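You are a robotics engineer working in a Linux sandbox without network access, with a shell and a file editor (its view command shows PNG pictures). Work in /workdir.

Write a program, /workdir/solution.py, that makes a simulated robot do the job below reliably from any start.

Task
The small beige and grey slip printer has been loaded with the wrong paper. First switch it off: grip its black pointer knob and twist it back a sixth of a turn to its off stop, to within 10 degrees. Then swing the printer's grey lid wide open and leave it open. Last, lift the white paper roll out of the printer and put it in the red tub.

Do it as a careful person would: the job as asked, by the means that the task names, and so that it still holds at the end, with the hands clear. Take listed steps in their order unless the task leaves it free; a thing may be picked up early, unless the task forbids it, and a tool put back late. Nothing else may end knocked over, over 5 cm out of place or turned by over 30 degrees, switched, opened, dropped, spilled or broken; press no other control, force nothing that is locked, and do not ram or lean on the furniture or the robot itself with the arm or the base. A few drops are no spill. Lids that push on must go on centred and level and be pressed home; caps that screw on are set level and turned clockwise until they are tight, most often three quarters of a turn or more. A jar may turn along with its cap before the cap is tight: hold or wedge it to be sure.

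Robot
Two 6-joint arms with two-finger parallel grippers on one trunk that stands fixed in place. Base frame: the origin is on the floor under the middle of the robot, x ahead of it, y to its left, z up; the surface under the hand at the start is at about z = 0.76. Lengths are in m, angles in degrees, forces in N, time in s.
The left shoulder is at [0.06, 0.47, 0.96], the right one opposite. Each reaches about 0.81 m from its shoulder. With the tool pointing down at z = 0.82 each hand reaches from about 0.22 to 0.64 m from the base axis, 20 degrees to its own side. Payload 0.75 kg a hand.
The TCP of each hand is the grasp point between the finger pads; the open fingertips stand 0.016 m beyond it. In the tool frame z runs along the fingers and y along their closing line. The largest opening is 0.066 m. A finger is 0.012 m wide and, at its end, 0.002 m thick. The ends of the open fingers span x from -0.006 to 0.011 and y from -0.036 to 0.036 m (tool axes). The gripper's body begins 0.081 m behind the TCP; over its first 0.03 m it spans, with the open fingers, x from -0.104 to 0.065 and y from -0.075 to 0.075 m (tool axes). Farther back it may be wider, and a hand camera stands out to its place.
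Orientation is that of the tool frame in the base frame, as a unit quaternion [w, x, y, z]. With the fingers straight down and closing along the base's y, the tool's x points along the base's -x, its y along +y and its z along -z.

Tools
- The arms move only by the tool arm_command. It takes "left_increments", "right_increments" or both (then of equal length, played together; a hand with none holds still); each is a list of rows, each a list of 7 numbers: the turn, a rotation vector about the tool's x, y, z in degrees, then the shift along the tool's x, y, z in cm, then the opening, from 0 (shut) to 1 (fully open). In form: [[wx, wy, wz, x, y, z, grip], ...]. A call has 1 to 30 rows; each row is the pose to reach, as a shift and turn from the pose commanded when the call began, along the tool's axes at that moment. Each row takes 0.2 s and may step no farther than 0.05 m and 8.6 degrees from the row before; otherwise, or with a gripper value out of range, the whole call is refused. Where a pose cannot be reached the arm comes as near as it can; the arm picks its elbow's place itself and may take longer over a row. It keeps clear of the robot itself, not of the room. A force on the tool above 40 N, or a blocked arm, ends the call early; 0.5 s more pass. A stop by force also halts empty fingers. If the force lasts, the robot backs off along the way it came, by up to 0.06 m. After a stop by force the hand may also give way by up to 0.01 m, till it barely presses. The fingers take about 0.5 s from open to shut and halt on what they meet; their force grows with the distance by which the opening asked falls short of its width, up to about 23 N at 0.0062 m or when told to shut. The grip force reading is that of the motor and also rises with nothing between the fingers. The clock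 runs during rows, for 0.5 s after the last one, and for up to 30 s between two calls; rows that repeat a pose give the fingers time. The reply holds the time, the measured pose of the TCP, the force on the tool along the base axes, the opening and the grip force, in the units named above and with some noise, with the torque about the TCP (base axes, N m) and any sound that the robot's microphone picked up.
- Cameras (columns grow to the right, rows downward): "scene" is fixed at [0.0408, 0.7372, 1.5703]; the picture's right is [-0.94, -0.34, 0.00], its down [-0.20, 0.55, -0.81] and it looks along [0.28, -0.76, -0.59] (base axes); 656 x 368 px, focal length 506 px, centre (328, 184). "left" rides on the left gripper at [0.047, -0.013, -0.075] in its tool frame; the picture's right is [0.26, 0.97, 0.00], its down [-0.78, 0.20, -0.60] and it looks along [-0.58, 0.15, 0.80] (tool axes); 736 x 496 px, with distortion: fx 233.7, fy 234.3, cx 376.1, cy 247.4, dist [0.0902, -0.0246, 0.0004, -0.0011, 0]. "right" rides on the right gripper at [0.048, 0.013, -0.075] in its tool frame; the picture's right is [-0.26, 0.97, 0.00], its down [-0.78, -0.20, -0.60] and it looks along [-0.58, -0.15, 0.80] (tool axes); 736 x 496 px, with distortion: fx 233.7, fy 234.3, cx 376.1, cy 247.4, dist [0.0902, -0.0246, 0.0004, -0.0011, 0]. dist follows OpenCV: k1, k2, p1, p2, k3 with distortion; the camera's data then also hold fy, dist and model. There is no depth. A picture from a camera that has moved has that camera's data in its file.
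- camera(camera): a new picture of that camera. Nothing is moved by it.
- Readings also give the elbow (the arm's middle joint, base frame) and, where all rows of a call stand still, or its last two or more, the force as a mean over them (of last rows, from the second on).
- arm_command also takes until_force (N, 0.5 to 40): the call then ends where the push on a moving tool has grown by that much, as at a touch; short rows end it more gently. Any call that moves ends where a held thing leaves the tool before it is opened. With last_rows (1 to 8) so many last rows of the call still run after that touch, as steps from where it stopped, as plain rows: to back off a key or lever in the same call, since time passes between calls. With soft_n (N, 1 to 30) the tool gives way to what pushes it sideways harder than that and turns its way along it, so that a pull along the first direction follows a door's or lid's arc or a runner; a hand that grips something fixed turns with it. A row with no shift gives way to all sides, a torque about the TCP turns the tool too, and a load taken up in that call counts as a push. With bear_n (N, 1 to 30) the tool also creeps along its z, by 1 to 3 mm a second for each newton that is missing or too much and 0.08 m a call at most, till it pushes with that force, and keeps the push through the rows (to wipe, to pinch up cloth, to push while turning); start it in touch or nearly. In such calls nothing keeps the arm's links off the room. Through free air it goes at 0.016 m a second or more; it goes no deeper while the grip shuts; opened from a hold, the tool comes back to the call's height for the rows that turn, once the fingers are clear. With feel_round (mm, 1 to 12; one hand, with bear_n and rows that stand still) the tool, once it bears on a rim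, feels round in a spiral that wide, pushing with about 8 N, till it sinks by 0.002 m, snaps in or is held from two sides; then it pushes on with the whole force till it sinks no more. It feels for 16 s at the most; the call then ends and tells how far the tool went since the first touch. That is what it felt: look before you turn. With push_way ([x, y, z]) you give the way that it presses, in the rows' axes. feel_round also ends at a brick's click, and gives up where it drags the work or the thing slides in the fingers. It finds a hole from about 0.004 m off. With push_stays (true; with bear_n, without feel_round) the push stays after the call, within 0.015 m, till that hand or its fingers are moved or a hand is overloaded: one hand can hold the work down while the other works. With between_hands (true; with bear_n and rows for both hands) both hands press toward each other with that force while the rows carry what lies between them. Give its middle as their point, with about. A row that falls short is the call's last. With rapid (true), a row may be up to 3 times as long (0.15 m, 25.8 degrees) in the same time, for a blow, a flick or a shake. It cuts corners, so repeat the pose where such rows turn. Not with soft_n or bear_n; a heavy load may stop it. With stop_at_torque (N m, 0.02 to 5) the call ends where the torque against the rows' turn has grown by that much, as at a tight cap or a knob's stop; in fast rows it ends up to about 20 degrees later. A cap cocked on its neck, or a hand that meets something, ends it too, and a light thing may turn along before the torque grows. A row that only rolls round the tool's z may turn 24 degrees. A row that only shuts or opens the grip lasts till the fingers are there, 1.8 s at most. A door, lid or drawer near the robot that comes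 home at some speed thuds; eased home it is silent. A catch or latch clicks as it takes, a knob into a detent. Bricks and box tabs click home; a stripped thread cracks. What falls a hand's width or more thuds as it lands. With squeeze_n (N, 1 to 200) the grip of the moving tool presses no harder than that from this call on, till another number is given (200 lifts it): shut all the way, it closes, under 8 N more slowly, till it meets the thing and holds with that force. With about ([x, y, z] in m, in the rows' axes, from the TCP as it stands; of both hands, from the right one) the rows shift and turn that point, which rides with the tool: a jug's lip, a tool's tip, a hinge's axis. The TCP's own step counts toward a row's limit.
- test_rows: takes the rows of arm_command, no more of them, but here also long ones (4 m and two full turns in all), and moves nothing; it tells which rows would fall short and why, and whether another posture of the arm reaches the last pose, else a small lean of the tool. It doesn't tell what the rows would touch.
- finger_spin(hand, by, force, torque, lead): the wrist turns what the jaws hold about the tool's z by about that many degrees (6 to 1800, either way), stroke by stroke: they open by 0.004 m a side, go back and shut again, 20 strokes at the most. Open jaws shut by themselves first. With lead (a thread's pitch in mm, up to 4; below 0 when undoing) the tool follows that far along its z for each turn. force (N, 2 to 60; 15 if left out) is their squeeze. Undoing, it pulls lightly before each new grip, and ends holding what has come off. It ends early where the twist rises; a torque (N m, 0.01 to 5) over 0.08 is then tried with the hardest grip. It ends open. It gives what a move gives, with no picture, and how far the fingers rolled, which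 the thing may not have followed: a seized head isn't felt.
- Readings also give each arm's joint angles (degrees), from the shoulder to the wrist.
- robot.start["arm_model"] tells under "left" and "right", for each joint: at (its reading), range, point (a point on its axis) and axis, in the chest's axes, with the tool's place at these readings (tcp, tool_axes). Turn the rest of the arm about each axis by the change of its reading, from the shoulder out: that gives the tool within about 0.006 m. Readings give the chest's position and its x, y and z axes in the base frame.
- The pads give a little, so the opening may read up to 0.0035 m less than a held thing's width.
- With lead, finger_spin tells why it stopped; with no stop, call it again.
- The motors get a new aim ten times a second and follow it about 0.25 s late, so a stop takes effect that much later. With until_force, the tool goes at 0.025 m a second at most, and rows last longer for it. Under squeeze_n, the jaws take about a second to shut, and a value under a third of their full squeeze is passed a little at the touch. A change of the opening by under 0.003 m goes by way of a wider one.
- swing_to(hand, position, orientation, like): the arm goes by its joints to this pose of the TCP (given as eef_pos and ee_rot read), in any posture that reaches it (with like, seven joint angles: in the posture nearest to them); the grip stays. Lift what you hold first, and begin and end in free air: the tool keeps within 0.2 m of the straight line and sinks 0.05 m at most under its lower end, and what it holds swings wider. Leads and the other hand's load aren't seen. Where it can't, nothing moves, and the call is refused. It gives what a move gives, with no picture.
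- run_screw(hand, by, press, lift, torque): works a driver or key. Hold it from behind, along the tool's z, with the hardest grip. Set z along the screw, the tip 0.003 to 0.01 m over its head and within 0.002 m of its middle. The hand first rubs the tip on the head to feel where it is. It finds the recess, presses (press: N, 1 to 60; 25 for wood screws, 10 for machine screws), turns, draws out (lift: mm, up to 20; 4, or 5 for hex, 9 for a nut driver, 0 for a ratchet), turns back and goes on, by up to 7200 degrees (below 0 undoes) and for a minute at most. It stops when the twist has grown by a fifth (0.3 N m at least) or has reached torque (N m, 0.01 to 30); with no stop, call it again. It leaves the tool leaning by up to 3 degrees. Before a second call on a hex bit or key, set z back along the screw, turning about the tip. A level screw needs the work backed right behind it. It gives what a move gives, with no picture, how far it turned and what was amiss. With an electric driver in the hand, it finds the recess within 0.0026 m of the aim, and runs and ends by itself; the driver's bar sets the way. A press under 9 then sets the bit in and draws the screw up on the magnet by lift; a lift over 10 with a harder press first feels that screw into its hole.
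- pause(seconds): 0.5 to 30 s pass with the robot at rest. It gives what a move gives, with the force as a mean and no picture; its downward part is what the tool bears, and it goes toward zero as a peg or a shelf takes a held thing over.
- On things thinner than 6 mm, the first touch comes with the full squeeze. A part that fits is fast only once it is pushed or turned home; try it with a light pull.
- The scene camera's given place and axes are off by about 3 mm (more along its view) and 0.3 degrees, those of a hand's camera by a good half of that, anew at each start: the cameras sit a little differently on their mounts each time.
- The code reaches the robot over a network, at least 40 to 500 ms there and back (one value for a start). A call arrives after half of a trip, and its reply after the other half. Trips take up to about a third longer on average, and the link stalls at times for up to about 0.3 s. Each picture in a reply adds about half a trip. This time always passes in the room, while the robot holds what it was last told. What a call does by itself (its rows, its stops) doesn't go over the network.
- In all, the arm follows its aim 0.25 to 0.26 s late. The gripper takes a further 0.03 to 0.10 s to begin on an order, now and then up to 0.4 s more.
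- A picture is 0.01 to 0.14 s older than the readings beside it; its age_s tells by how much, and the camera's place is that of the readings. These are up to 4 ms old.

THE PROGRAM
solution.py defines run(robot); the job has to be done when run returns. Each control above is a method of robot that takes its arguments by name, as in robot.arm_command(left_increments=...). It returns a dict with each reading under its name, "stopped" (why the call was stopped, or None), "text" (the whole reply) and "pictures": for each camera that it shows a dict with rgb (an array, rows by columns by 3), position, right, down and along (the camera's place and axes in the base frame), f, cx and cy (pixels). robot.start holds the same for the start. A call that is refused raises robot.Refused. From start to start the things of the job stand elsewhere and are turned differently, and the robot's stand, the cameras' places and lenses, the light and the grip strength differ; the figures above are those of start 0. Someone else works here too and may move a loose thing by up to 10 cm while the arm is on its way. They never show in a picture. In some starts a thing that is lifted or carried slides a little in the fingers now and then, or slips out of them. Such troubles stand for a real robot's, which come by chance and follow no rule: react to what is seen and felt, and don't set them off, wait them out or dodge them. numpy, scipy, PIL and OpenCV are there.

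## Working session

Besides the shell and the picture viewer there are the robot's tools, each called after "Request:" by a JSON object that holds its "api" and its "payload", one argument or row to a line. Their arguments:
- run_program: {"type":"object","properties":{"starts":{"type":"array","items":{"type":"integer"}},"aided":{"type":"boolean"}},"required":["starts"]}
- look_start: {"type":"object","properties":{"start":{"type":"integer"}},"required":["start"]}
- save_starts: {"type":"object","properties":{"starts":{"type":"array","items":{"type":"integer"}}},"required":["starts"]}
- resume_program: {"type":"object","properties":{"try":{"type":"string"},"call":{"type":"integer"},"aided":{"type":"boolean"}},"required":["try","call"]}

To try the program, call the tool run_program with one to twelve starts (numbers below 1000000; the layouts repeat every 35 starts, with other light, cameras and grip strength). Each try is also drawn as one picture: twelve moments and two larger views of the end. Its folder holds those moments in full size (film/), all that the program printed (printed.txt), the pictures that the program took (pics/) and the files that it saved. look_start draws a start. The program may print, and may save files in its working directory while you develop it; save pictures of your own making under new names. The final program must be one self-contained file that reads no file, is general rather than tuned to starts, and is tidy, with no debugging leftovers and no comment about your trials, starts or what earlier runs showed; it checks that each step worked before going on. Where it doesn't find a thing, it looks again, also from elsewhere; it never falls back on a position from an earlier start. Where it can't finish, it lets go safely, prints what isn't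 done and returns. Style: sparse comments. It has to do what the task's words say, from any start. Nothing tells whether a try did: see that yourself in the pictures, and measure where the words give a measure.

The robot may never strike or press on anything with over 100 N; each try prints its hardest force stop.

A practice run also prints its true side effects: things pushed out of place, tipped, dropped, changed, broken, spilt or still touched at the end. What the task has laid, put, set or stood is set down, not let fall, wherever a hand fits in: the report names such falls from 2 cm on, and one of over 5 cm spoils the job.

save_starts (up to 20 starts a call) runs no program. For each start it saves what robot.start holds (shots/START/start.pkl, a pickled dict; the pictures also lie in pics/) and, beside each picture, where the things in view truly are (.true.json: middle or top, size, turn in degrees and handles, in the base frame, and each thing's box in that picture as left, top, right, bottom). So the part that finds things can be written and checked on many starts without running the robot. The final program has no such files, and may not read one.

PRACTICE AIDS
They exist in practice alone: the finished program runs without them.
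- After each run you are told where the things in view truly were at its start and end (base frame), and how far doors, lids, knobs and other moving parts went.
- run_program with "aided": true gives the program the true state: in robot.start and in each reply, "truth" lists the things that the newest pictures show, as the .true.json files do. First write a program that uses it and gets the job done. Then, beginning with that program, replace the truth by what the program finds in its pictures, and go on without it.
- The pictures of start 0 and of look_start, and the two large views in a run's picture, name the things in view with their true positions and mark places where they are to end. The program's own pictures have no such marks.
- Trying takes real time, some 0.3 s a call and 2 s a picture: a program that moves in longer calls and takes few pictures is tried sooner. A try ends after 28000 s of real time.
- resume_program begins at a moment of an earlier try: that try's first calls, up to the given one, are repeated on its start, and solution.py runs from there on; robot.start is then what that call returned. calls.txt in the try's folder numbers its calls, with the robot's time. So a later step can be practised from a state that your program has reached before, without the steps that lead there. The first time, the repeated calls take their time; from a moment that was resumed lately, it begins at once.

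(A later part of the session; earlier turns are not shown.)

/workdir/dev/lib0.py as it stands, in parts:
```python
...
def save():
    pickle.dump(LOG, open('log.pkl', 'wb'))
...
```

View /tmp/flaps.png

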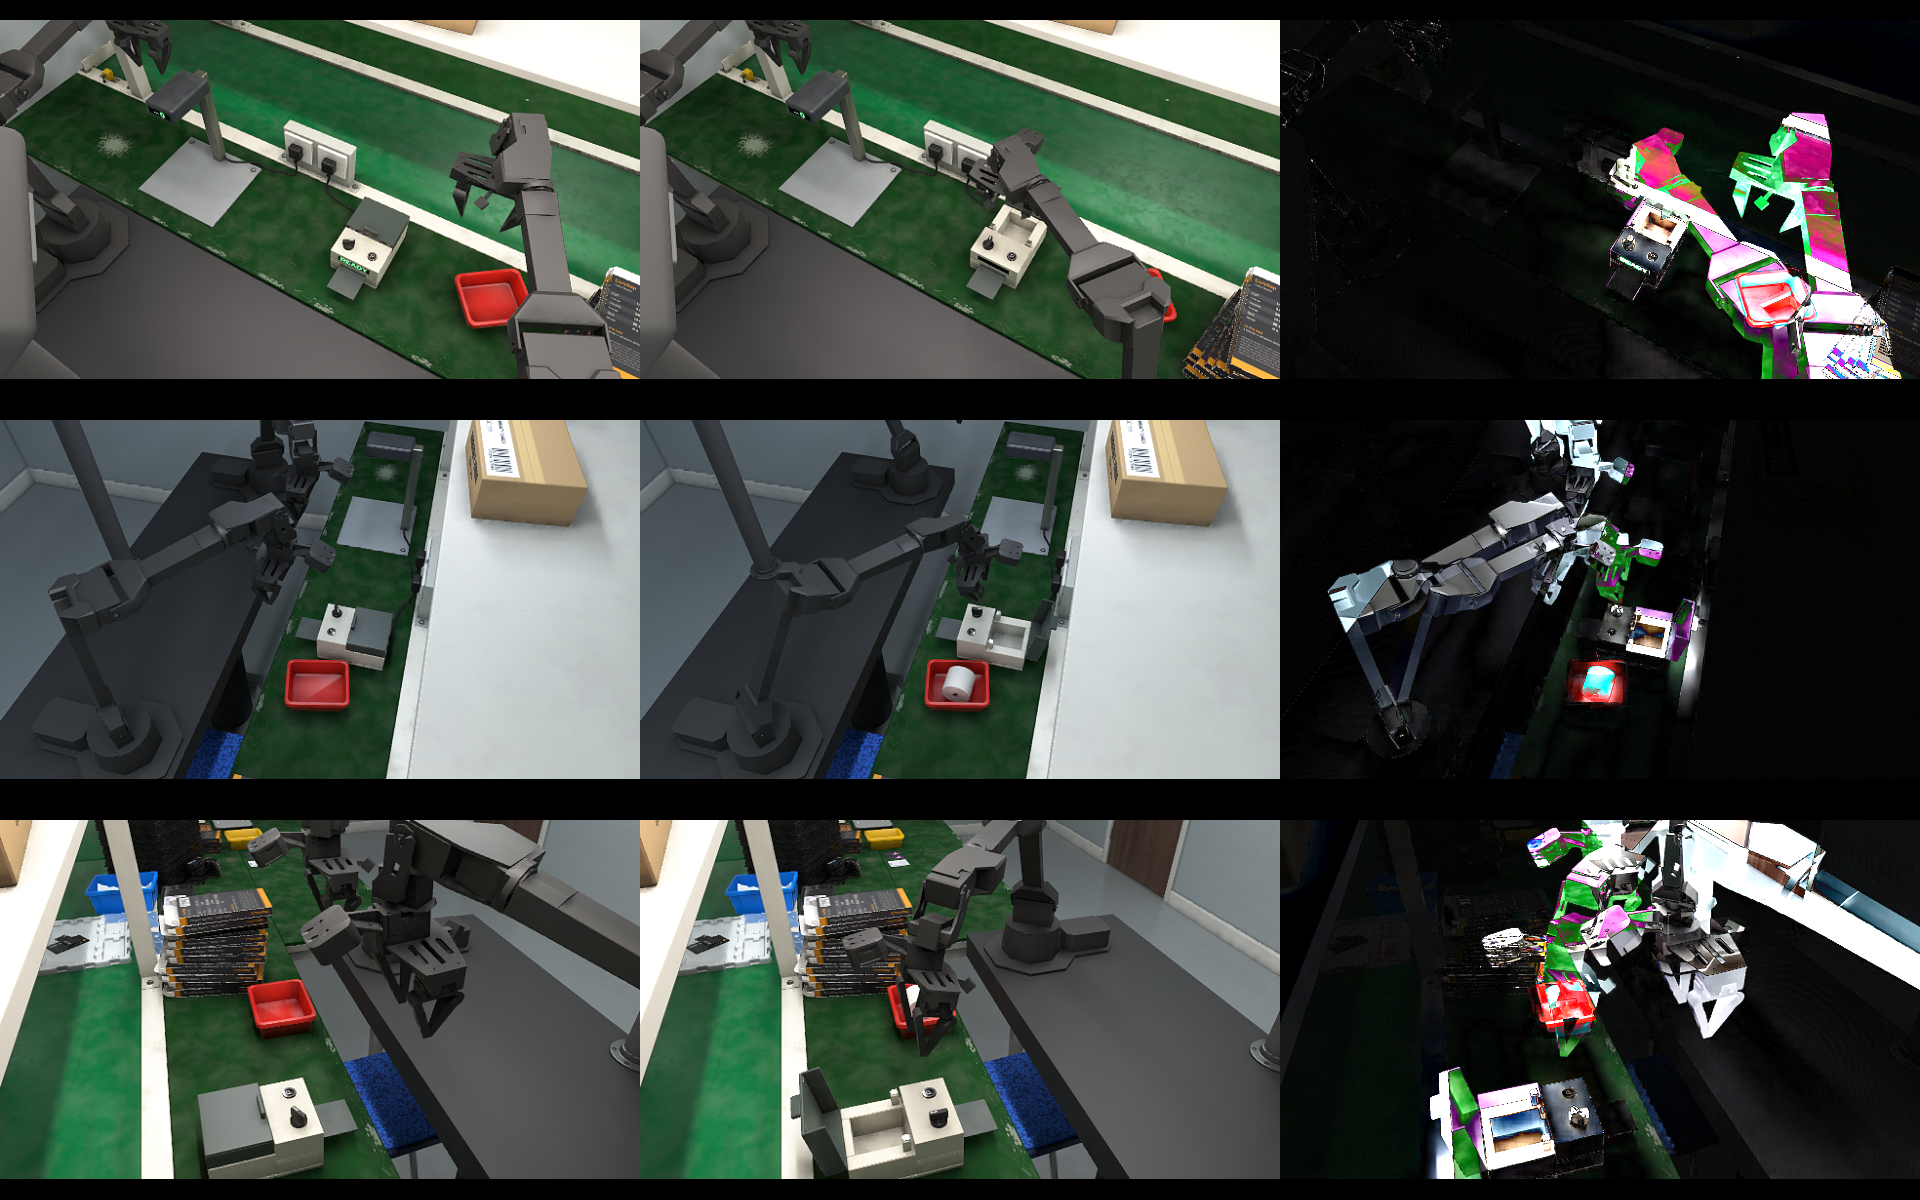

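View /workdir/runs/040_start215/film.png

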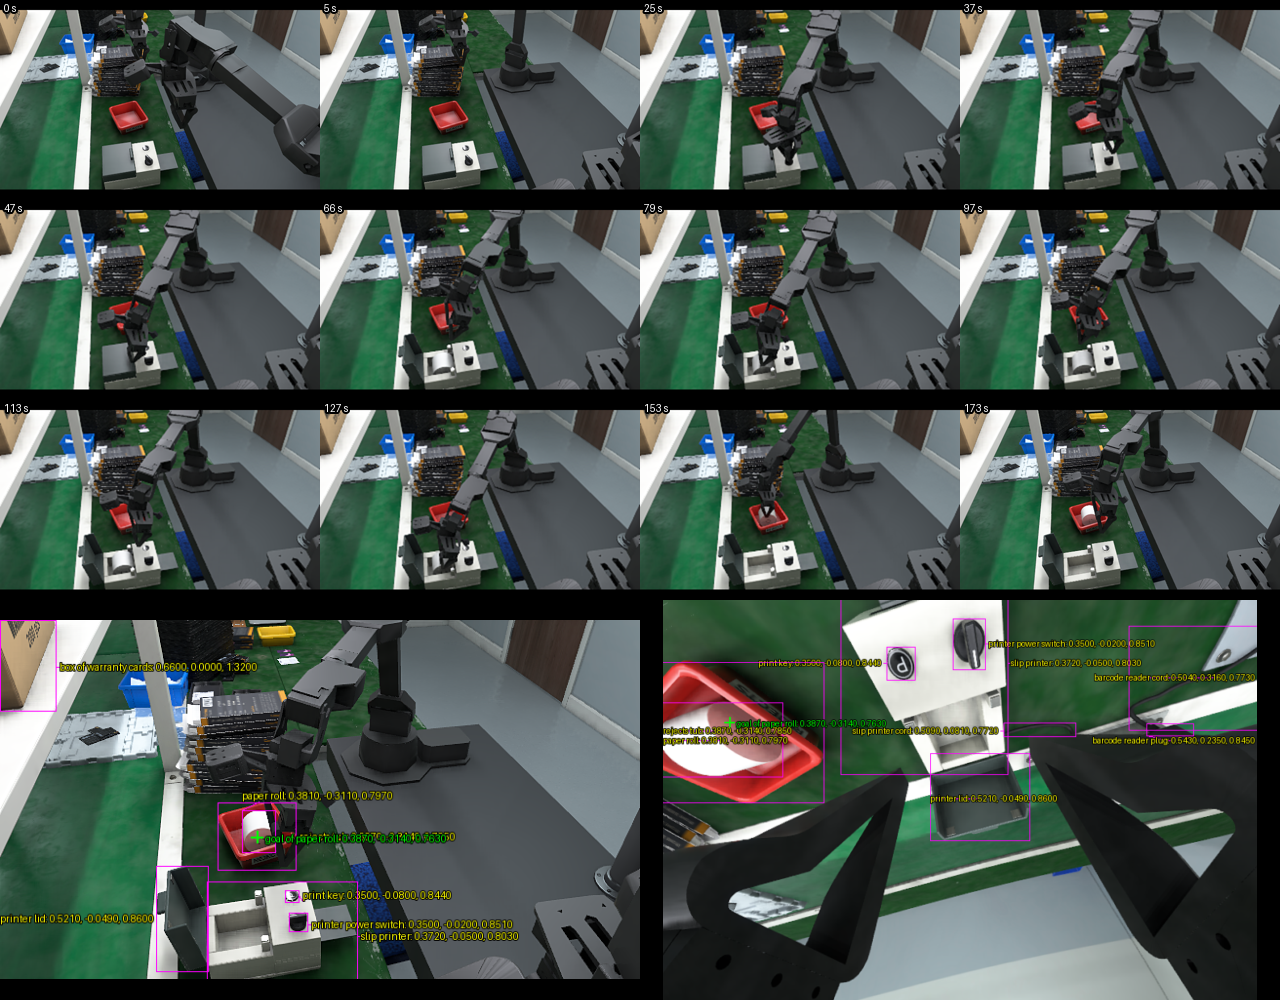

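Request:
{"api": "run_program", "payload": {
  "starts": [226,227,228,229,230,231,232,233,234,235,236]
}}

```text
start 226: the program ran to its end; ended at 130 s after 99 calls; force stops 0; side effects: none; picture: runs/041_start226/film.png
truly, at the start (base frame, m): printer power switch middle [0.35, -0.02, 0.851], turned to 60.0 degrees (shut 0.0, open 60.0); printer lid middle [0.446, -0.05, 0.845], turned to -0.0 degrees (shut 0.0, open 100.0); paper roll middle [0.43, -0.05, 0.806], turned -90.0 degrees; rejects tub top [0.433, -0.226, 0.763], turned -59.0 degrees; print key middle [0.35, -0.08, 0.844], slid to -0.0 (shut 0.0, open 0.002); slip printer middle [0.372, -0.05, 0.803], turned -90.0 degrees; slip printer plug middle [0.543, 0.135, 0.845], turned -90.0 degrees; rejects tub middle [0.433, -0.226, 0.785], turned -59.0 degrees; barcode reader plug middle [0.543, 0.235, 0.845], turned -90.0 degrees; slip printer cord middle [0.509, 0.08, 0.772]; battery carton middle [0.377, -0.572, 0.954], turned -90.0 degrees; barcode reader cord middle [0.504, 0.316, 0.773]; battery carton middle [0.39, -0.575, 0.934], turned -88.0 degrees
truly, at the end (base frame, m): printer power switch middle [0.35, -0.02, 0.851], turned to 0.0 degrees (shut 0.0, open 60.0); printer lid middle [0.522, -0.051, 0.86], turned to 100.0 degrees (shut 0.0, open 100.0); paper roll middle [0.422, -0.228, 0.797], turned -92.0 degrees; rejects tub top [0.433, -0.226, 0.763], turned -59.0 degrees; print key middle [0.35, -0.08, 0.844], slid to -0.0 (shut 0.0, open 0.002); slip printer middle [0.373, -0.05, 0.803], turned -90.0 degrees; rejects tub middle [0.433, -0.226, 0.785], turned -59.0 degrees; slip printer plug middle [0.543, 0.135, 0.845], turned -90.0 degrees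; slip printer cord middle [0.509, 0.079, 0.772]; barcode reader plug middle [0.543, 0.235, 0.845], turned -90.0 degrees; barcode reader cord middle [0.504, 0.316, 0.773]; box of warranty cards middle [0.66, 0.0, 1.32], turned -84.0 degrees
truly, parts that move: printer power switch turns from 0 (shut) to 60 (open) degrees: 60 at the start, -0 to 60 on the way, 0 at the end; printer lid turns from 0 (shut) to 100 (open) degrees: -0 at the start, -0 to 100 on the way, 100 at the end; print key slides from 0 (shut) to 2 (open) mm: -0 at the start, -0 to -0 on the way, -0 at the end; dust flap turns from 0 (shut) to 150 (open) degrees: 77 at the start, 77 to 77 on the way, 77 at the end; dust flap turns from 0 (shut) to 150 (open) degrees: 81 at the start, 81 to 81 on the way, 81 at the end; carton lid turns from 0 (shut) to 175 (open) degrees: 84.3 at the start, 84.3 to 84.3 on the way, 84.3 at the end; dust flap turns from 0 (shut) to 150 (open) degrees: 89.7 at the start, 89.7 to 89.7 on the way, 89.7 at the end; dust flap turns from 0 (shut) to 150 (open) degrees: 81.4 at the start, 81.4 to 81.4 on the way, 81.4 at the end
Trouble: what the fingers held slipped out
Done.

start 227: the program ran to its end; ended at 100 s after 77 calls; force stops 0; side effects: none; picture: runs/041_start227/film.png
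truly, at the start (base frame, m): printer power switch middle [0.4, -0.07, 0.851], turned to 60.0 degrees (shut 0.0, open 60.0); printer lid middle [0.496, -0.1, 0.845], turned to -0.0 degrees (shut 0.0, open 100.0); paper roll middle [0.48, -0.1, 0.806], turned -90.0 degrees; rejects tub top [0.463, -0.313, 0.763], turned 90.0 degrees; dust flap middle [0.535, -0.568, 0.955], turned to 89.3 degrees (shut 0.0, open 150.0); rejects tub middle [0.463, -0.313, 0.785], turned 90.0 degrees; print key middle [0.4, -0.13, 0.844], slid to -0.0 (shut 0.0, open 0.002); dust flap middle [0.546, -0.57, 0.935], turned to 77.0 degrees (shut 0.0, open 150.0); battery carton middle [0.427, -0.622, 0.954], turned -90.0 degrees; battery carton middle [0.44, -0.625, 0.934], turned -88.0 degrees; carton lid middle [0.536, -0.622, 0.946], turned to 81.9 degrees (shut 0.0, open 175.0); tuck tongue middle [0.55, -0.621, 0.95], turned to 75.4 degrees (shut -20.0, open 90.0); slip printer middle [0.422, -0.1, 0.803], turned -90.0 degrees; dust flap middle [0.552, -0.59, 0.894], turned to 83.3 degrees (shut 0.0, open 150.0); battery carton middle [0.435, -0.641, 0.913], turned -90.0 degrees; battery carton middle [0.438, -0.629, 0.893], turned -97.0 degrees
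truly, at the end (base frame, m): printer power switch middle [0.4, -0.07, 0.851], turned to 0.0 degrees (shut 0.0, open 60.0); printer lid middle [0.571, -0.1, 0.86], turned to 100.0 degrees (shut 0.0, open 100.0); paper roll middle [0.468, -0.317, 0.797], turned -90.0 degrees; rejects tub top [0.463, -0.313, 0.763], turned 90.0 degrees; print key middle [0.4, -0.13, 0.844], slid to -0.0 (shut 0.0, open 0.002); slip printer middle [0.422, -0.1, 0.803], turned -90.0 degrees; slip printer plug middle [0.593, 0.085, 0.845], turned -90.0 degrees; slip printer cord middle [0.559, 0.03, 0.772]; rejects tub middle [0.463, -0.313, 0.785], turned 90.0 degrees; barcode reader plug middle [0.593, 0.185, 0.845], turned -90.0 degrees; barcode reader cord middle [0.554, 0.266, 0.773]; box of warranty cards middle [0.71, -0.05, 1.32], turned -84.0 degrees
truly, parts that move: printer power switch turns from 0 (shut) to 60 (open) degrees: 60 at the start, -0 to 60 on the way, 0 at the end; printer lid turns from 0 (shut) to 100 (open) degrees: -0 at the start, -0 to 100 on the way, 100 at the end; dust flap turns from 0 (shut) to 150 (open) degrees: 89.3 at the start, 89.3 to 89.3 on the way, 89.3 at the end; print key slides from 0 (shut) to 2 (open) mm: -0 at the start, -0 to -0 on the way, -0 at the end; dust flap turns from 0 (shut) to 150 (open) degrees: 77 at the start, 77 to 77 on the way, 77 at the end; carton lid turns from 0 (shut) to 175 (open) degrees: 81.9 at the start, 81.9 to 81.9 on the way, 81.9 at the end; tuck tongue turns from -20 (shut) to 90 (open) degrees: 75.4 at the start, 75.4 to 75.4 on the way, 75.4 at the end; dust flap turns from 0 (shut) to 150 (open) degrees: 83.3 at the start, 83.3 to 83.3 on the way, 83.3 at the end
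Done.

start 228: the program ran to its end; ended at 109 s after 79 calls; force stops 0; side effects: none; picture: runs/041_start228/film.png
truly, at the start (base frame, m): printer power switch middle [0.35, -0.02, 0.851], turned to 60.0 degrees (shut 0.0, open 60.0); printer lid middle [0.446, -0.05, 0.845], turned to -0.0 degrees (shut 0.0, open 100.0); paper roll middle [0.43, -0.05, 0.806], turned -90.0 degrees; rejects tub top [0.341, -0.291, 0.763], turned -16.0 degrees; print key middle [0.35, -0.08, 0.844], slid to -0.0 (shut 0.0, open 0.002); rejects tub middle [0.341, -0.291, 0.785], turned -16.0 degrees; slip printer middle [0.373, -0.05, 0.803], turned -90.0 degrees; dust flap middle [0.485, -0.518, 0.955], turned to 89.3 degrees (shut 0.0, open 150.0); slip printer plug middle [0.543, 0.135, 0.845], turned -90.0 degrees; dust flap middle [0.496, -0.52, 0.935], turned to 77.0 degrees (shut 0.0, open 150.0); battery carton middle [0.377, -0.572, 0.954], turned -90.0 degrees; battery carton middle [0.39, -0.575, 0.934], turned -88.0 degrees; barcode reader plug middle [0.543, 0.235, 0.845], turned -90.0 degrees; slip printer cord middle [0.509, 0.08, 0.772]; carton lid middle [0.486, -0.571, 0.946], turned to 81.9 degrees (shut 0.0, open 175.0); dust flap middle [0.502, -0.54, 0.894], turned to 83.3 degrees (shut 0.0, open 150.0)
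truly, at the end (base frame, m): printer power switch middle [0.35, -0.019, 0.851], turned to 0.0 degrees (shut 0.0, open 60.0); printer lid middle [0.521, -0.05, 0.86], turned to 100.0 degrees (shut 0.0, open 100.0); paper roll middle [0.346, -0.293, 0.797], turned -91.0 degrees; rejects tub top [0.341, -0.291, 0.763], turned -16.0 degrees; print key middle [0.35, -0.079, 0.844], slid to -0.0 (shut 0.0, open 0.002); slip printer middle [0.372, -0.049, 0.803], turned -90.0 degrees; slip printer plug middle [0.543, 0.135, 0.845], turned -90.0 degrees; slip printer cord middle [0.509, 0.08, 0.772]; rejects tub middle [0.341, -0.291, 0.785], turned -16.0 degrees; barcode reader plug middle [0.543, 0.235, 0.845], turned -90.0 degrees; box of warranty cards middle [0.66, 0.0, 1.32], turned -84.0 degrees; barcode reader cord middle [0.504, 0.316, 0.773]
truly, parts that move: printer power switch turns from 0 (shut) to 60 (open) degrees: 60 at the start, -0 to 60 on the way, 0 at the end; printer lid turns from 0 (shut) to 100 (open) degrees: -0 at the start, -0 to 100 on the way, 100 at the end; print key slides from 0 (shut) to 2 (open) mm: -0 at the start, -0 to -0 on the way, -0 at the end; dust flap turns from 0 (shut) to 150 (open) degrees: 89.3 at the start, 89.3 to 89.3 on the way, 89.3 at the end; dust flap turns from 0 (shut) to 150 (open) degrees: 77 at the start, 77 to 77 on the way, 77 at the end; carton lid turns from 0 (shut) to 175 (open) degrees: 81.9 at the start, 81.9 to 81.9 on the way, 81.9 at the end; dust flap turns from 0 (shut) to 150 (open) degrees: 83.3 at the start, 83.3 to 83.3 on the way, 83.3 at the end; tuck tongue turns from -20 (shut) to 90 (open) degrees: 75.4 at the start, 75.4 to 75.4 on the way, 75.4 at the end
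Done.

start 229: the program ran to its end; ended at 129 s after 79 calls; force stops 0; side effects: none; picture: runs/041_start229/film.png
truly, at the start (base frame, m): printer power switch middle [0.35, -0.07, 0.851], turned to 60.0 degrees (shut 0.0, open 60.0); printer lid middle [0.446, -0.1, 0.845], turned to -0.0 degrees (shut 0.0, open 100.0); paper roll middle [0.43, -0.1, 0.806], turned -90.0 degrees; rejects tub top [0.271, -0.285, 0.763], turned -7.0 degrees; dust flap middle [0.485, -0.568, 0.955], turned to 89.3 degrees (shut 0.0, open 150.0); print key middle [0.35, -0.13, 0.844], slid to -0.0 (shut 0.0, open 0.002); dust flap middle [0.496, -0.57, 0.935], turned to 77.0 degrees (shut 0.0, open 150.0); battery carton middle [0.377, -0.622, 0.954], turned -90.0 degrees; battery carton middle [0.39, -0.625, 0.934], turned -88.0 degrees; carton lid middle [0.486, -0.621, 0.946], turned to 81.9 degrees (shut 0.0, open 175.0); slip printer middle [0.373, -0.1, 0.803], turned -90.0 degrees; tuck tongue middle [0.501, -0.621, 0.95], turned to 75.4 degrees (shut -20.0, open 90.0); dust flap middle [0.502, -0.59, 0.894], turned to 83.3 degrees (shut 0.0, open 150.0); rejects tub middle [0.271, -0.285, 0.785], turned -7.0 degrees; carton lid middle [0.499, -0.621, 0.925], turned to 84.3 degrees (shut 0.0, open 175.0); battery carton middle [0.385, -0.641, 0.913], turned -90.0 degrees
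truly, at the end (base frame, m): printer power switch middle [0.35, -0.07, 0.851], turned to 0.0 degrees (shut 0.0, open 60.0); printer lid middle [0.521, -0.1, 0.86], turned to 100.0 degrees (shut 0.0, open 100.0); paper roll middle [0.268, -0.31, 0.797], turned -90.0 degrees; rejects tub top [0.271, -0.285, 0.763], turned -7.0 degrees; print key middle [0.35, -0.13, 0.844], slid to -0.0 (shut 0.0, open 0.002); slip printer middle [0.372, -0.1, 0.803], turned -90.0 degrees; slip printer plug middle [0.543, 0.085, 0.845], turned -90.0 degrees; slip printer cord middle [0.509, 0.03, 0.772]; rejects tub middle [0.271, -0.285, 0.785], turned -7.0 degrees; barcode reader plug middle [0.543, 0.185, 0.845], turned -90.0 degrees; barcode reader cord middle [0.504, 0.266, 0.773]
truly, parts that move: printer power switch turns from 0 (shut) to 60 (open) degrees: 60 at the start, -0 to 60 on the way, 0 at the end; printer lid turns from 0 (shut) to 100 (open) degrees: -0 at the start, -0 to 100 on the way, 100 at the end; dust flap turns from 0 (shut) to 150 (open) degrees: 89.3 at the start, 89.3 to 89.3 on the way, 89.3 at the end; print key slides from 0 (shut) to 2 (open) mm: -0 at the start, -0 to -0 on the way, -0 at the end; dust flap turns from 0 (shut) to 150 (open) degrees: 77 at the start, 77 to 77 on the way, 77 at the end; carton lid turns from 0 (shut) to 175 (open) degrees: 81.9 at the start, 81.9 to 81.9 on the way, 81.9 at the end; tuck tongue turns from -20 (shut) to 90 (open) degrees: 75.4 at the start, 75.4 to 75.4 on the way, 75.4 at the end; dust flap turns from 0 (shut) to 150 (open) degrees: 83.3 at the start, 83.3 to 83.3 on the way, 83.3 at the end
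Done.

start 230: the program ran to its end; ended at 107 s after 76 calls; force stops 0; side effects: none; picture: runs/041_start230/film.png
truly, at the start (base frame, m): printer power switch middle [0.35, -0.07, 0.851], turned to 60.0 degrees (shut 0.0, open 60.0); printer lid middle [0.446, -0.1, 0.845], turned to -0.0 degrees (shut 0.0, open 100.0); paper roll middle [0.43, -0.1, 0.806], turned -90.0 degrees; rejects tub top [0.391, -0.286, 0.763], turned 81.0 degrees; print key middle [0.35, -0.13, 0.844], slid to -0.0 (shut 0.0, open 0.002); rejects tub middle [0.391, -0.286, 0.785], turned 81.0 degrees; slip printer middle [0.373, -0.1, 0.803], turned -90.0 degrees; slip printer plug middle [0.543, 0.085, 0.845], turned -90.0 degrees; barcode reader plug middle [0.543, 0.185, 0.845], turned -90.0 degrees; dust flap middle [0.485, -0.568, 0.955], turned to 89.3 degrees (shut 0.0, open 150.0); slip printer cord middle [0.509, 0.03, 0.772]; battery carton middle [0.377, -0.622, 0.954], turned -90.0 degrees; battery carton middle [0.39, -0.625, 0.934], turned -88.0 degrees; battery carton middle [0.388, -0.629, 0.893], turned -97.0 degrees; tuck tongue middle [0.501, -0.621, 0.95], turned to 75.4 degrees (shut -20.0, open 90.0); battery carton middle [0.385, -0.641, 0.913], turned -90.0 degrees
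truly, at the end (base frame, m): printer power switch middle [0.35, -0.07, 0.851], turned to 0.0 degrees (shut 0.0, open 60.0); printer lid middle [0.521, -0.099, 0.86], turned to 100.0 degrees (shut 0.0, open 100.0); paper roll middle [0.389, -0.296, 0.797], turned -89.0 degrees; rejects tub top [0.391, -0.286, 0.763], turned 81.0 degrees; print key middle [0.35, -0.13, 0.844], slid to -0.0 (shut 0.0, open 0.002); slip printer middle [0.372, -0.1, 0.803], turned -90.0 degrees; rejects tub middle [0.391, -0.286, 0.785], turned 81.0 degrees; slip printer plug middle [0.543, 0.085, 0.845], turned -90.0 degrees; slip printer cord middle [0.509, 0.031, 0.772]; barcode reader plug middle [0.543, 0.185, 0.845], turned -90.0 degrees; barcode reader cord middle [0.504, 0.266, 0.773]
truly, parts that move: printer power switch turns from 0 (shut) to 60 (open) degrees: 60 at the start, -0 to 60 on the way, 0 at the end; printer lid turns from 0 (shut) to 100 (open) degrees: -0 at the start, -0 to 100 on the way, 100 at the end; print key slides from 0 (shut) to 2 (open) mm: -0 at the start, -0 to -0 on the way, -0 at the end; dust flap turns from 0 (shut) to 150 (open) degrees: 89.3 at the start, 77 to 89.3 on the way, 77 at the end; tuck tongue turns from -20 (shut) to 90 (open) degrees: 75.4 at the start, 75.4 to 78.8 on the way, 78.8 at the end; tuck tongue turns from -20 (shut) to 90 (open) degrees: 75.4 at the start, 75.4 to 75.4 on the way, 75.4 at the end; tuck tongue turns from -20 (shut) to 90 (open) degrees: 78.8 at the start, 78.8 to 78.8 on the way, 78.8 at the end; dust flap turns from 0 (shut) to 150 (open) degrees: 77 at the start, 77 to 77 on the way, 77 at the end
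Done.

start 231: the program ran to its end; ended at 127 s after 79 calls; force stops 0; side effects: none; picture: runs/041_start231/film.png
truly, at the start (base frame, m): printer power switch middle [0.35, -0.07, 0.851], turned to 60.0 degrees (shut 0.0, open 60.0); printer lid middle [0.446, -0.1, 0.845], turned to -0.0 degrees (shut 0.0, open 100.0); paper roll middle [0.43, -0.1, 0.806], turned -90.0 degrees; rejects tub top [0.367, -0.401, 0.763], turned -32.0 degrees; print key middle [0.35, -0.13, 0.844], slid to -0.0 (shut 0.0, open 0.002); rejects tub middle [0.367, -0.401, 0.785], turned -32.0 degrees; slip printer middle [0.372, -0.1, 0.803], turned -90.0 degrees; box of anti-static bags middle [0.67, 0.35, 1.325], turned -82.0 degrees; battery carton middle [0.377, -0.622, 0.954], turned -90.0 degrees; dust flap middle [0.496, -0.57, 0.935], turned to 77.0 degrees (shut 0.0, open 150.0); battery carton middle [0.39, -0.625, 0.934], turned -88.0 degrees; barcode reader cord middle [0.504, 0.266, 0.773]; barcode reader plug middle [0.543, 0.185, 0.845], turned -90.0 degrees; carton lid middle [0.486, -0.622, 0.946], turned to 81.9 degrees (shut 0.0, open 175.0); battery carton middle [0.388, -0.629, 0.893], turned -97.0 degrees; battery carton middle [0.385, -0.641, 0.913], turned -90.0 degrees
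truly, at the end (base frame, m): printer power switch middle [0.35, -0.072, 0.851], turned to 0.0 degrees (shut 0.0, open 60.0); printer lid middle [0.521, -0.102, 0.86], turned to 100.0 degrees (shut 0.0, open 100.0); paper roll middle [0.368, -0.409, 0.797], turned -90.0 degrees; rejects tub top [0.367, -0.401, 0.763], turned -32.0 degrees; print key middle [0.35, -0.132, 0.844], slid to -0.0 (shut 0.0, open 0.002); slip printer middle [0.372, -0.102, 0.803], turned -90.0 degrees; slip printer plug middle [0.543, 0.085, 0.845], turned -90.0 degrees; slip printer cord middle [0.509, 0.029, 0.772]; barcode reader plug middle [0.543, 0.185, 0.845], turned -90.0 degrees; rejects tub middle [0.367, -0.401, 0.785], turned -32.0 degrees; box of anti-static bags middle [0.67, 0.35, 1.325], turned -82.0 degrees; barcode reader cord middle [0.504, 0.266, 0.773]; box of warranty cards middle [0.66, -0.05, 1.32], turned -84.0 degrees
truly, parts that move: printer power switch turns from 0 (shut) to 60 (open) degrees: 60 at the start, -0 to 60 on the way, 0 at the end; printer lid turns from 0 (shut) to 100 (open) degrees: -0 at the start, -0 to 100 on the way, 100 at the end; print key slides from 0 (shut) to 2 (open) mm: -0 at the start, -0 to -0 on the way, -0 at the end; dust flap turns from 0 (shut) to 150 (open) degrees: 77 at the start, 77 to 79.2 on the way, 79.2 at the end; carton lid turns from 0 (shut) to 175 (open) degrees: 81.9 at the start, 81.9 to 81.9 on the way, 81.9 at the end; dust flap turns from 0 (shut) to 150 (open) degrees: 77 at the start, 77 to 77 on the way, 77 at the end; dust flap turns from 0 (shut) to 150 (open) degrees: 81 at the start, 81 to 81 on the way, 81 at the end; dust flap turns from 0 (shut) to 150 (open) degrees: 83.3 at the start, 83.3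 to 83.3 on the way, 83.3 at the end
Done.

start 232: the program ran to its end; ended at 98 s after 74 calls; force stops 0; side effects: none; picture: runs/041_start232/film.png
truly, at the start (base frame, m): printer power switch middle [0.4, -0.07, 0.851], turned to 60.0 degrees (shut 0.0, open 60.0); printer lid middle [0.496, -0.1, 0.845], turned to -0.0 degrees (shut 0.0, open 100.0); paper roll middle [0.48, -0.1, 0.806], turned -90.0 degrees; rejects tub top [0.433, -0.308, 0.763], turned 106.0 degrees; print key middle [0.4, -0.13, 0.844], slid to -0.0 (shut 0.0, open 0.002); rejects tub middle [0.433, -0.308, 0.785], turned 106.0 degrees; slip printer middle [0.423, -0.1, 0.803], turned -90.0 degrees; slip printer plug middle [0.593, 0.085, 0.845], turned -90.0 degrees; dust flap middle [0.535, -0.568, 0.955], turned to 89.3 degrees (shut 0.0, open 150.0); barcode reader plug middle [0.593, 0.185, 0.845], turned -90.0 degrees; slip printer cord middle [0.559, 0.03, 0.772]; battery carton middle [0.427, -0.622, 0.954], turned -90.0 degrees; dust flap middle [0.546, -0.57, 0.935], turned to 77.0 degrees (shut 0.0, open 150.0); battery carton middle [0.44, -0.625, 0.934], turned -88.0 degrees; battery carton middle [0.438, -0.629, 0.893], turned -97.0 degrees; battery carton middle [0.435, -0.641, 0.913], turned -90.0 degrees
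truly, at the end (base frame, m): printer power switch middle [0.4, -0.07, 0.851], turned to 0.0 degrees (shut 0.0, open 60.0); printer lid middle [0.571, -0.099, 0.86], turned to 100.0 degrees (shut 0.0, open 100.0); paper roll middle [0.441, -0.309, 0.797], turned -89.0 degrees; rejects tub top [0.433, -0.308, 0.763], turned 106.0 degrees; print key middle [0.4, -0.13, 0.844], slid to -0.0 (shut 0.0, open 0.002); slip printer middle [0.422, -0.1, 0.803], turned -90.0 degrees; slip printer plug middle [0.593, 0.085, 0.845], turned -90.0 degrees; slip printer cord middle [0.559, 0.031, 0.772]; rejects tub middle [0.433, -0.308, 0.785], turned 106.0 degrees; barcode reader plug middle [0.593, 0.185, 0.845], turned -90.0 degrees; box of warranty cards middle [0.71, -0.05, 1.32], turned -84.0 degrees; barcode reader cord middle [0.554, 0.266, 0.773]
truly, parts that move: printer power switch turns from 0 (shut) to 60 (open) degrees: 60 at the start, -0 to 60 on the way, 0 at the end; printer lid turns from 0 (shut) to 100 (open) degrees: -0 at the start, -0 to 100 on the way, 100 at the end; print key slides from 0 (shut) to 2 (open) mm: -0 at the start, -0 to -0 on the way, -0 at the end; dust flap turns from 0 (shut) to 150 (open) degrees: 89.3 at the start, 89.3 to 89.3 on the way, 89.3 at the end; dust flap turns from 0 (shut) to 150 (open) degrees: 77 at the start, 77 to 77 on the way, 77 at the end; carton lid turns from 0 (shut) to 175 (open) degrees: 81.9 at the start, 81.9 to 81.9 on the way, 81.9 at the end; dust flap turns from 0 (shut) to 150 (open) degrees: 81 at the start, 81 to 81 on the way, 81 at the end; dust flap turns from 0 (shut) to 150 (open) degrees: 83.3 at the start, 83.3 to 83.3 on the way, 83.3 at the end
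Done.

start 233: the program ran to its end; ended at 111 s after 74 calls; force stops 0; side effects: none; picture: runs/041_start233/film.png
truly, at the start (base frame, m): printer power switch middle [0.4, -0.02, 0.851], turned to 60.0 degrees (shut 0.0, open 60.0); printer lid middle [0.496, -0.05, 0.845], turned to -0.0 degrees (shut 0.0, open 100.0); paper roll middle [0.48, -0.05, 0.806], turned -90.0 degrees; rejects tub top [0.328, -0.339, 0.763], turned -106.0 degrees; print key middle [0.4, -0.08, 0.844], slid to -0.0 (shut 0.0, open 0.002); slip printer middle [0.423, -0.05, 0.803], turned -90.0 degrees; rejects tub middle [0.328, -0.339, 0.785], turned -106.0 degrees; slip printer plug middle [0.593, 0.135, 0.845], turned -90.0 degrees; slip printer cord middle [0.559, 0.08, 0.772]; barcode reader plug middle [0.593, 0.235, 0.845], turned -90.0 degrees; battery carton middle [0.427, -0.572, 0.954], turned -90.0 degrees; dust flap middle [0.535, -0.518, 0.955], turned to 89.3 degrees (shut 0.0, open 150.0); battery carton middle [0.44, -0.575, 0.934], turned -88.0 degrees
truly, at the end (base frame, m): printer power switch middle [0.4, -0.02, 0.851], turned to 0.0 degrees (shut 0.0, open 60.0); printer lid middle [0.571, -0.05, 0.86], turned to 100.0 degrees (shut 0.0, open 100.0); paper roll middle [0.333, -0.337, 0.797], turned -90.0 degrees; rejects tub top [0.328, -0.339, 0.763], turned -106.0 degrees; print key middle [0.4, -0.08, 0.844], slid to -0.0 (shut 0.0, open 0.002); slip printer middle [0.422, -0.05, 0.803], turned -90.0 degrees; slip printer plug middle [0.593, 0.135, 0.845], turned -90.0 degrees; slip printer cord middle [0.559, 0.08, 0.772]; rejects tub middle [0.328, -0.339, 0.785], turned -106.0 degrees; barcode reader plug middle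 [0.593, 0.235, 0.845], turned -90.0 degrees; box of warranty cards middle [0.71, 0.0, 1.32], turned -84.0 degrees; barcode reader cord middle [0.554, 0.316, 0.773]
truly, parts that move: printer power switch turns from 0 (shut) to 60 (open) degrees: 60 at the start, -0 to 60 on the way, 0 at the end; printer lid turns from 0 (shut) to 100 (open) degrees: -0 at the start, -0 to 100 on the way, 100 at the end; print key slides from 0 (shut) to 2 (open) mm: -0 at the start, -0 to -0 on the way, -0 at the end; dust flap turns from 0 (shut) to 150 (open) degrees: 89.3 at the start, 89.3 to 89.3 on the way, 89.3 at the end; dust flap turns from 0 (shut) to 150 (open) degrees: 89.3 at the start, 89.3 to 89.3 on the way, 89.3 at the end; dust flap turns from 0 (shut) to 150 (open) degrees: 77 at the start, 77 to 77 on the way, 77 at the end; dust flap turns from 0 (shut) to 150 (open) degrees: 81 at the start, 81 to 81 on the way, 81 at the end
Done.

start 234: the program ran to its end; ended at 127 s after 80 calls; force stops 0; side effects: none; picture: runs/041_start234/film.png
truly, at the start (base frame, m): printer power switch middle [0.35, -0.02, 0.851], turned to 60.0 degrees (shut 0.0, open 60.0); printer lid middle [0.446, -0.05, 0.845], turned to -0.0 degrees (shut 0.0, open 100.0); paper roll middle [0.43, -0.05, 0.806], turned -90.0 degrees; rejects tub top [0.443, -0.335, 0.763], turned 75.0 degrees; print key middle [0.35, -0.08, 0.844], slid to -0.0 (shut 0.0, open 0.002); slip printer middle [0.372, -0.05, 0.803], turned -90.0 degrees; slip printer plug middle [0.543, 0.135, 0.845], turned -90.0 degrees; slip printer cord middle [0.509, 0.08, 0.772]; barcode reader plug middle [0.543, 0.235, 0.845], turned -90.0 degrees; battery carton middle [0.377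, -0.572, 0.954], turned -90.0 degrees; rejects tub middle [0.443, -0.335, 0.785], turned 75.0 degrees; battery carton middle [0.39, -0.575, 0.934], turned -88.0 degrees; box of warranty cards middle [0.66, 0.0, 1.32], turned -84.0 degrees; battery carton middle [0.385, -0.591, 0.913], turned -90.0 degrees
truly, at the end (base frame, m): printer power switch middle [0.349, -0.02, 0.851], turned to 0.0 degrees (shut 0.0, open 60.0); printer lid middle [0.521, -0.049, 0.86], turned to 100.0 degrees (shut 0.0, open 100.0); paper roll middle [0.441, -0.339, 0.797], turned -90.0 degrees; rejects tub top [0.443, -0.335, 0.763], turned 75.0 degrees; print key middle [0.35, -0.08, 0.844], slid to -0.0 (shut 0.0, open 0.002); slip printer middle [0.372, -0.05, 0.803], turned -90.0 degrees; slip printer plug middle [0.543, 0.135, 0.845], turned -90.0 degrees; slip printer cord middle [0.508, 0.081, 0.772]; barcode reader plug middle [0.543, 0.235, 0.845], turned -90.0 degrees; rejects tub middle [0.443, -0.335, 0.785], turned 75.0 degrees; barcode reader cord middle [0.504, 0.316, 0.773]; box of warranty cards middle [0.66, 0.0, 1.32], turned -84.0 degrees; box of anti-static bags middle [0.67, 0.4, 1.325], turned -82.0 degrees
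truly, parts that move: printer power switch turns from 0 (shut) to 60 (open) degrees: 60 at the start, -0 to 60 on the way, 0 at the end; printer lid turns from 0 (shut) to 100 (open) degrees: -0 at the start, -0 to 100 on the way, 100 at the end; print key slides from 0 (shut) to 2 (open) mm: -0 at the start, -0 to -0 on the way, -0 at the end; dust flap turns from 0 (shut) to 150 (open) degrees: 77 at the start, 77 to 77 on the way, 77 at the end; dust flap turns from 0 (shut) to 150 (open) degrees: 81 at the start, 81 to 81 on the way, 81 at the end; dust flap turns from 0 (shut) to 150 (open) degrees: 83.3 at the start, 83.3 to 83.3 on the way, 83.3 at the end; carton lid turns from 0 (shut) to 175 (open) degrees: 81.9 at the start, 81.9 to 81.9 on the way, 81.9 at the end; tuck tongue turns from -20 (shut) to 90 (open) degrees: 75.4 at the start, 75.4 to 75.4 on the way, 75.4 at the end
Done.

start 235: the program ran to its end; ended at 113 s after 78 calls; force stops 0; side effects: none; picture: runs/041_start235/film.png
truly, at the start (base frame, m): printer power switch middle [0.35, -0.02, 0.851], turned to 60.0 degrees (shut 0.0, open 60.0); printer lid middle [0.446, -0.05, 0.845], turned to -0.0 degrees (shut 0.0, open 100.0); paper roll middle [0.43, -0.05, 0.806], turned -90.0 degrees; rejects tub top [0.273, -0.255, 0.763], turned 92.0 degrees; print key middle [0.35, -0.08, 0.844], slid to -0.0 (shut 0.0, open 0.002); rejects tub middle [0.273, -0.255, 0.785], turned 92.0 degrees; slip printer middle [0.373, -0.05, 0.803], turned -90.0 degrees; slip printer plug middle [0.543, 0.135, 0.845], turned -90.0 degrees; slip printer cord middle [0.509, 0.08, 0.772]; barcode reader plug middle [0.543, 0.235, 0.845], turned -90.0 degrees; dust flap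 middle [0.485, -0.518, 0.955], turned to 89.3 degrees (shut 0.0, open 150.0); dust flap middle [0.496, -0.52, 0.935], turned to 77.0 degrees (shut 0.0, open 150.0); battery carton middle [0.377, -0.572, 0.954], turned -90.0 degrees; battery carton middle [0.39, -0.575, 0.934], turned -88.0 degrees; box of warranty cards middle [0.66, 0.0, 1.32], turned -84.0 degrees
truly, at the end (base frame, m): printer power switch middle [0.35, -0.02, 0.851], turned to 0.0 degrees (shut 0.0, open 60.0); printer lid middle [0.521, -0.05, 0.86], turned to 100.0 degrees (shut 0.0, open 100.0); paper roll middle [0.279, -0.255, 0.797], turned -90.0 degrees; rejects tub top [0.273, -0.255, 0.763], turned 93.0 degrees; print key middle [0.35, -0.08, 0.844], slid to -0.0 (shut 0.0, open 0.002); slip printer middle [0.372, -0.05, 0.803], turned -90.0 degrees; slip printer plug middle [0.543, 0.135, 0.845], turned -90.0 degrees; slip printer cord middle [0.509, 0.08, 0.772]; rejects tub middle [0.273, -0.255, 0.785], turned 93.0 degrees; barcode reader plug middle [0.543, 0.235, 0.845], turned -90.0 degrees; barcode reader cord middle [0.504, 0.316, 0.773]; box of warranty cards middle [0.66, 0.0, 1.32], turned -84.0 degrees
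truly, parts that move: printer power switch turns from 0 (shut) to 60 (open) degrees: 60 at the start, -0 to 60 on the way, 0 at the end; printer lid turns from 0 (shut) to 100 (open) degrees: -0 at the start, -0 to 100 on the way, 100 at the end; print key slides from 0 (shut) to 2 (open) mm: -0 at the start, -0 to -0 on the way, -0 at the end; dust flap turns from 0 (shut) to 150 (open) degrees: 89.3 at the start, 89.3 to 89.3 on the way, 89.3 at the end; dust flap turns from 0 (shut) to 150 (open) degrees: 77 at the start, 77 to 77 on the way, 77 at the end; dust flap turns from 0 (shut) to 150 (open) degrees: 81 at the start, 81 to 81 on the way, 81 at the end
Done.

start 236: the program ran to its end; ended at 88 s after 65 calls; force stops 0; side effects: paper roll was dropped, not set down; paper roll was let fall 9 cm into its place; picture: runs/041_start236/film.png
truly, at the start (base frame, m): printer power switch middle [0.4, -0.07, 0.851], turned to 60.0 degrees (shut 0.0, open 60.0); printer lid middle [0.496, -0.1, 0.845], turned to -0.0 degrees (shut 0.0, open 100.0); paper roll middle [0.48, -0.1, 0.806], turned -90.0 degrees; rejects tub top [0.446, -0.265, 0.763], turned 122.0 degrees; print key middle [0.4, -0.13, 0.844], slid to -0.0 (shut 0.0, open 0.002); rejects tub middle [0.446, -0.265, 0.785], turned 122.0 degrees; slip printer middle [0.423, -0.1, 0.803], turned -90.0 degrees; slip printer plug middle [0.593, 0.085, 0.845], turned -90.0 degrees; dust flap middle [0.535, -0.568, 0.955], turned to 89.3 degrees (shut 0.0, open 150.0); slip printer cord middle [0.559, 0.03, 0.772]; barcode reader plug middle [0.593, 0.185, 0.845], turned -90.0 degrees; dust flap middle [0.546, -0.57, 0.935], turned to 77.0 degrees (shut 0.0, open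 150.0); battery carton middle [0.427, -0.622, 0.954], turned -90.0 degrees; battery carton middle [0.44, -0.625, 0.934], turned -88.0 degrees; battery carton middle [0.438, -0.629, 0.893], turned -97.0 degrees
truly, at the end (base frame, m): printer power switch middle [0.4, -0.07, 0.851], turned to 0.0 degrees (shut 0.0, open 60.0); printer lid middle [0.572, -0.1, 0.86], turned to 100.0 degrees (shut 0.0, open 100.0); paper roll middle [0.428, -0.294, 0.797], turned 122.0 degrees; rejects tub top [0.446, -0.265, 0.763], turned 122.0 degrees; print key middle [0.4, -0.13, 0.844], slid to -0.0 (shut 0.0, open 0.002); slip printer middle [0.423, -0.1, 0.803], turned -90.0 degrees; rejects tub middle [0.446, -0.265, 0.785], turned 122.0 degrees; slip printer plug middle [0.593, 0.085, 0.845], turned -90.0 degrees; slip printer cord middle [0.559, 0.03, 0.772]; barcode reader plug middle [0.593, 0.185, 0.845], turned -90.0 degrees; box of warranty cards middle [0.71, -0.05, 1.32], turned -84.0 degrees; barcode reader cord middle [0.554, 0.266, 0.773]
truly, parts that move: printer power switch turns from 0 (shut) to 60 (open) degrees: 60 at the start, -0 to 60 on the way, 0 at the end; printer lid turns from 0 (shut) to 100 (open) degrees: -0 at the start, -0 to 100 on the way, 100 at the end; print key slides from 0 (shut) to 2 (open) mm: -0 at the start, -0 to -0 on the way, -0 at the end; dust flap turns from 0 (shut) to 150 (open) degrees: 89.3 at the start, 89.3 to 89.3 on the way, 89.3 at the end; dust flap turns from 0 (shut) to 150 (open) degrees: 77 at the start, 77 to 77 on the way, 77 at the end; dust flap turns from 0 (shut) to 150 (open) degrees: 81 at the start, 81 to 81 on the way, 81 at the end; tuck tongue turns from -20 (shut) to 90 (open) degrees: 75.4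 at the start, 75.4 to 75.4 on the way, 75.4 at the end; dust flap turns from 0 (shut) to 150 (open) degrees: 77 at the start, 77 to 89.7 on the way, 77 at the end
Trouble: what the fingers held slipped out
Done.
```

```bash
cd /workdir && tail -16 runs/041_start236/calls.txt; ls runs/041_start236/pics/*.png | tail -5; ls runs/041_start236/film; python - <<'E'
from PIL import Image
import glob
f=sorted(glob.glob('runs/041_start236/film/*'))[-4:-1]+sorted(glob.glob('runs/041_start236/pics/*.png'))[-3:]+sorted(glob.glob('runs/041_start226/film/*'))[6:9]
W=Image.new('RGB',(1500,960))
for k,x in enumerate(f): W.paste(Image.open(x).convert('RGB').resize((500,320)),(k%3*500,k//3*320))
W.save('/tmp/s236.png'); print(f)
E
```

```text
50 65.4 s arm_command
51 66.4 s arm_command
52 67.6 s arm_command
53 68.5 s arm_command
54 71.0 s arm_command
55 73.9 s arm_command
56 75.1 s arm_command
57 77.0 s arm_command
58 78.4 s arm_command
59 79.8 s arm_command
60 79.8 s camera
61 84.0 s arm_command
62 84.0 s camera
63 85.1 s arm_command
64 87.2 s arm_command
65 88.2 s arm_command
runs/041_start236/pics/046_right.png
runs/041_start236/pics/048_right.png
runs/041_start236/pics/051_right.png
runs/041_start236/pics/072_right.png
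runs/041_start236/pics/074_right.png
00_0s.png
01_4s.png
02_12s.png
03_19s.png
04_30s.png
05_36s.png
06_51s.png
07_58s.png
08_69s.png
09_74s.png
10_85s.png
11_88s.png
['runs/041_start236/film/08_69s.png', 'runs/041_start236/film/09_74s.png', 'runs/041_start236/film/10_85s.png', 'runs/041_start236/pics/051_right.png', 'runs/041_start236/pics/072_right.png', 'runs/041_start236/pics/074_right.png', 'runs/041_start226/film/06_64s.png', 'runs/041_start226/film/07_76s.png', 'runs/041_start226/film/08_91s.png']
```

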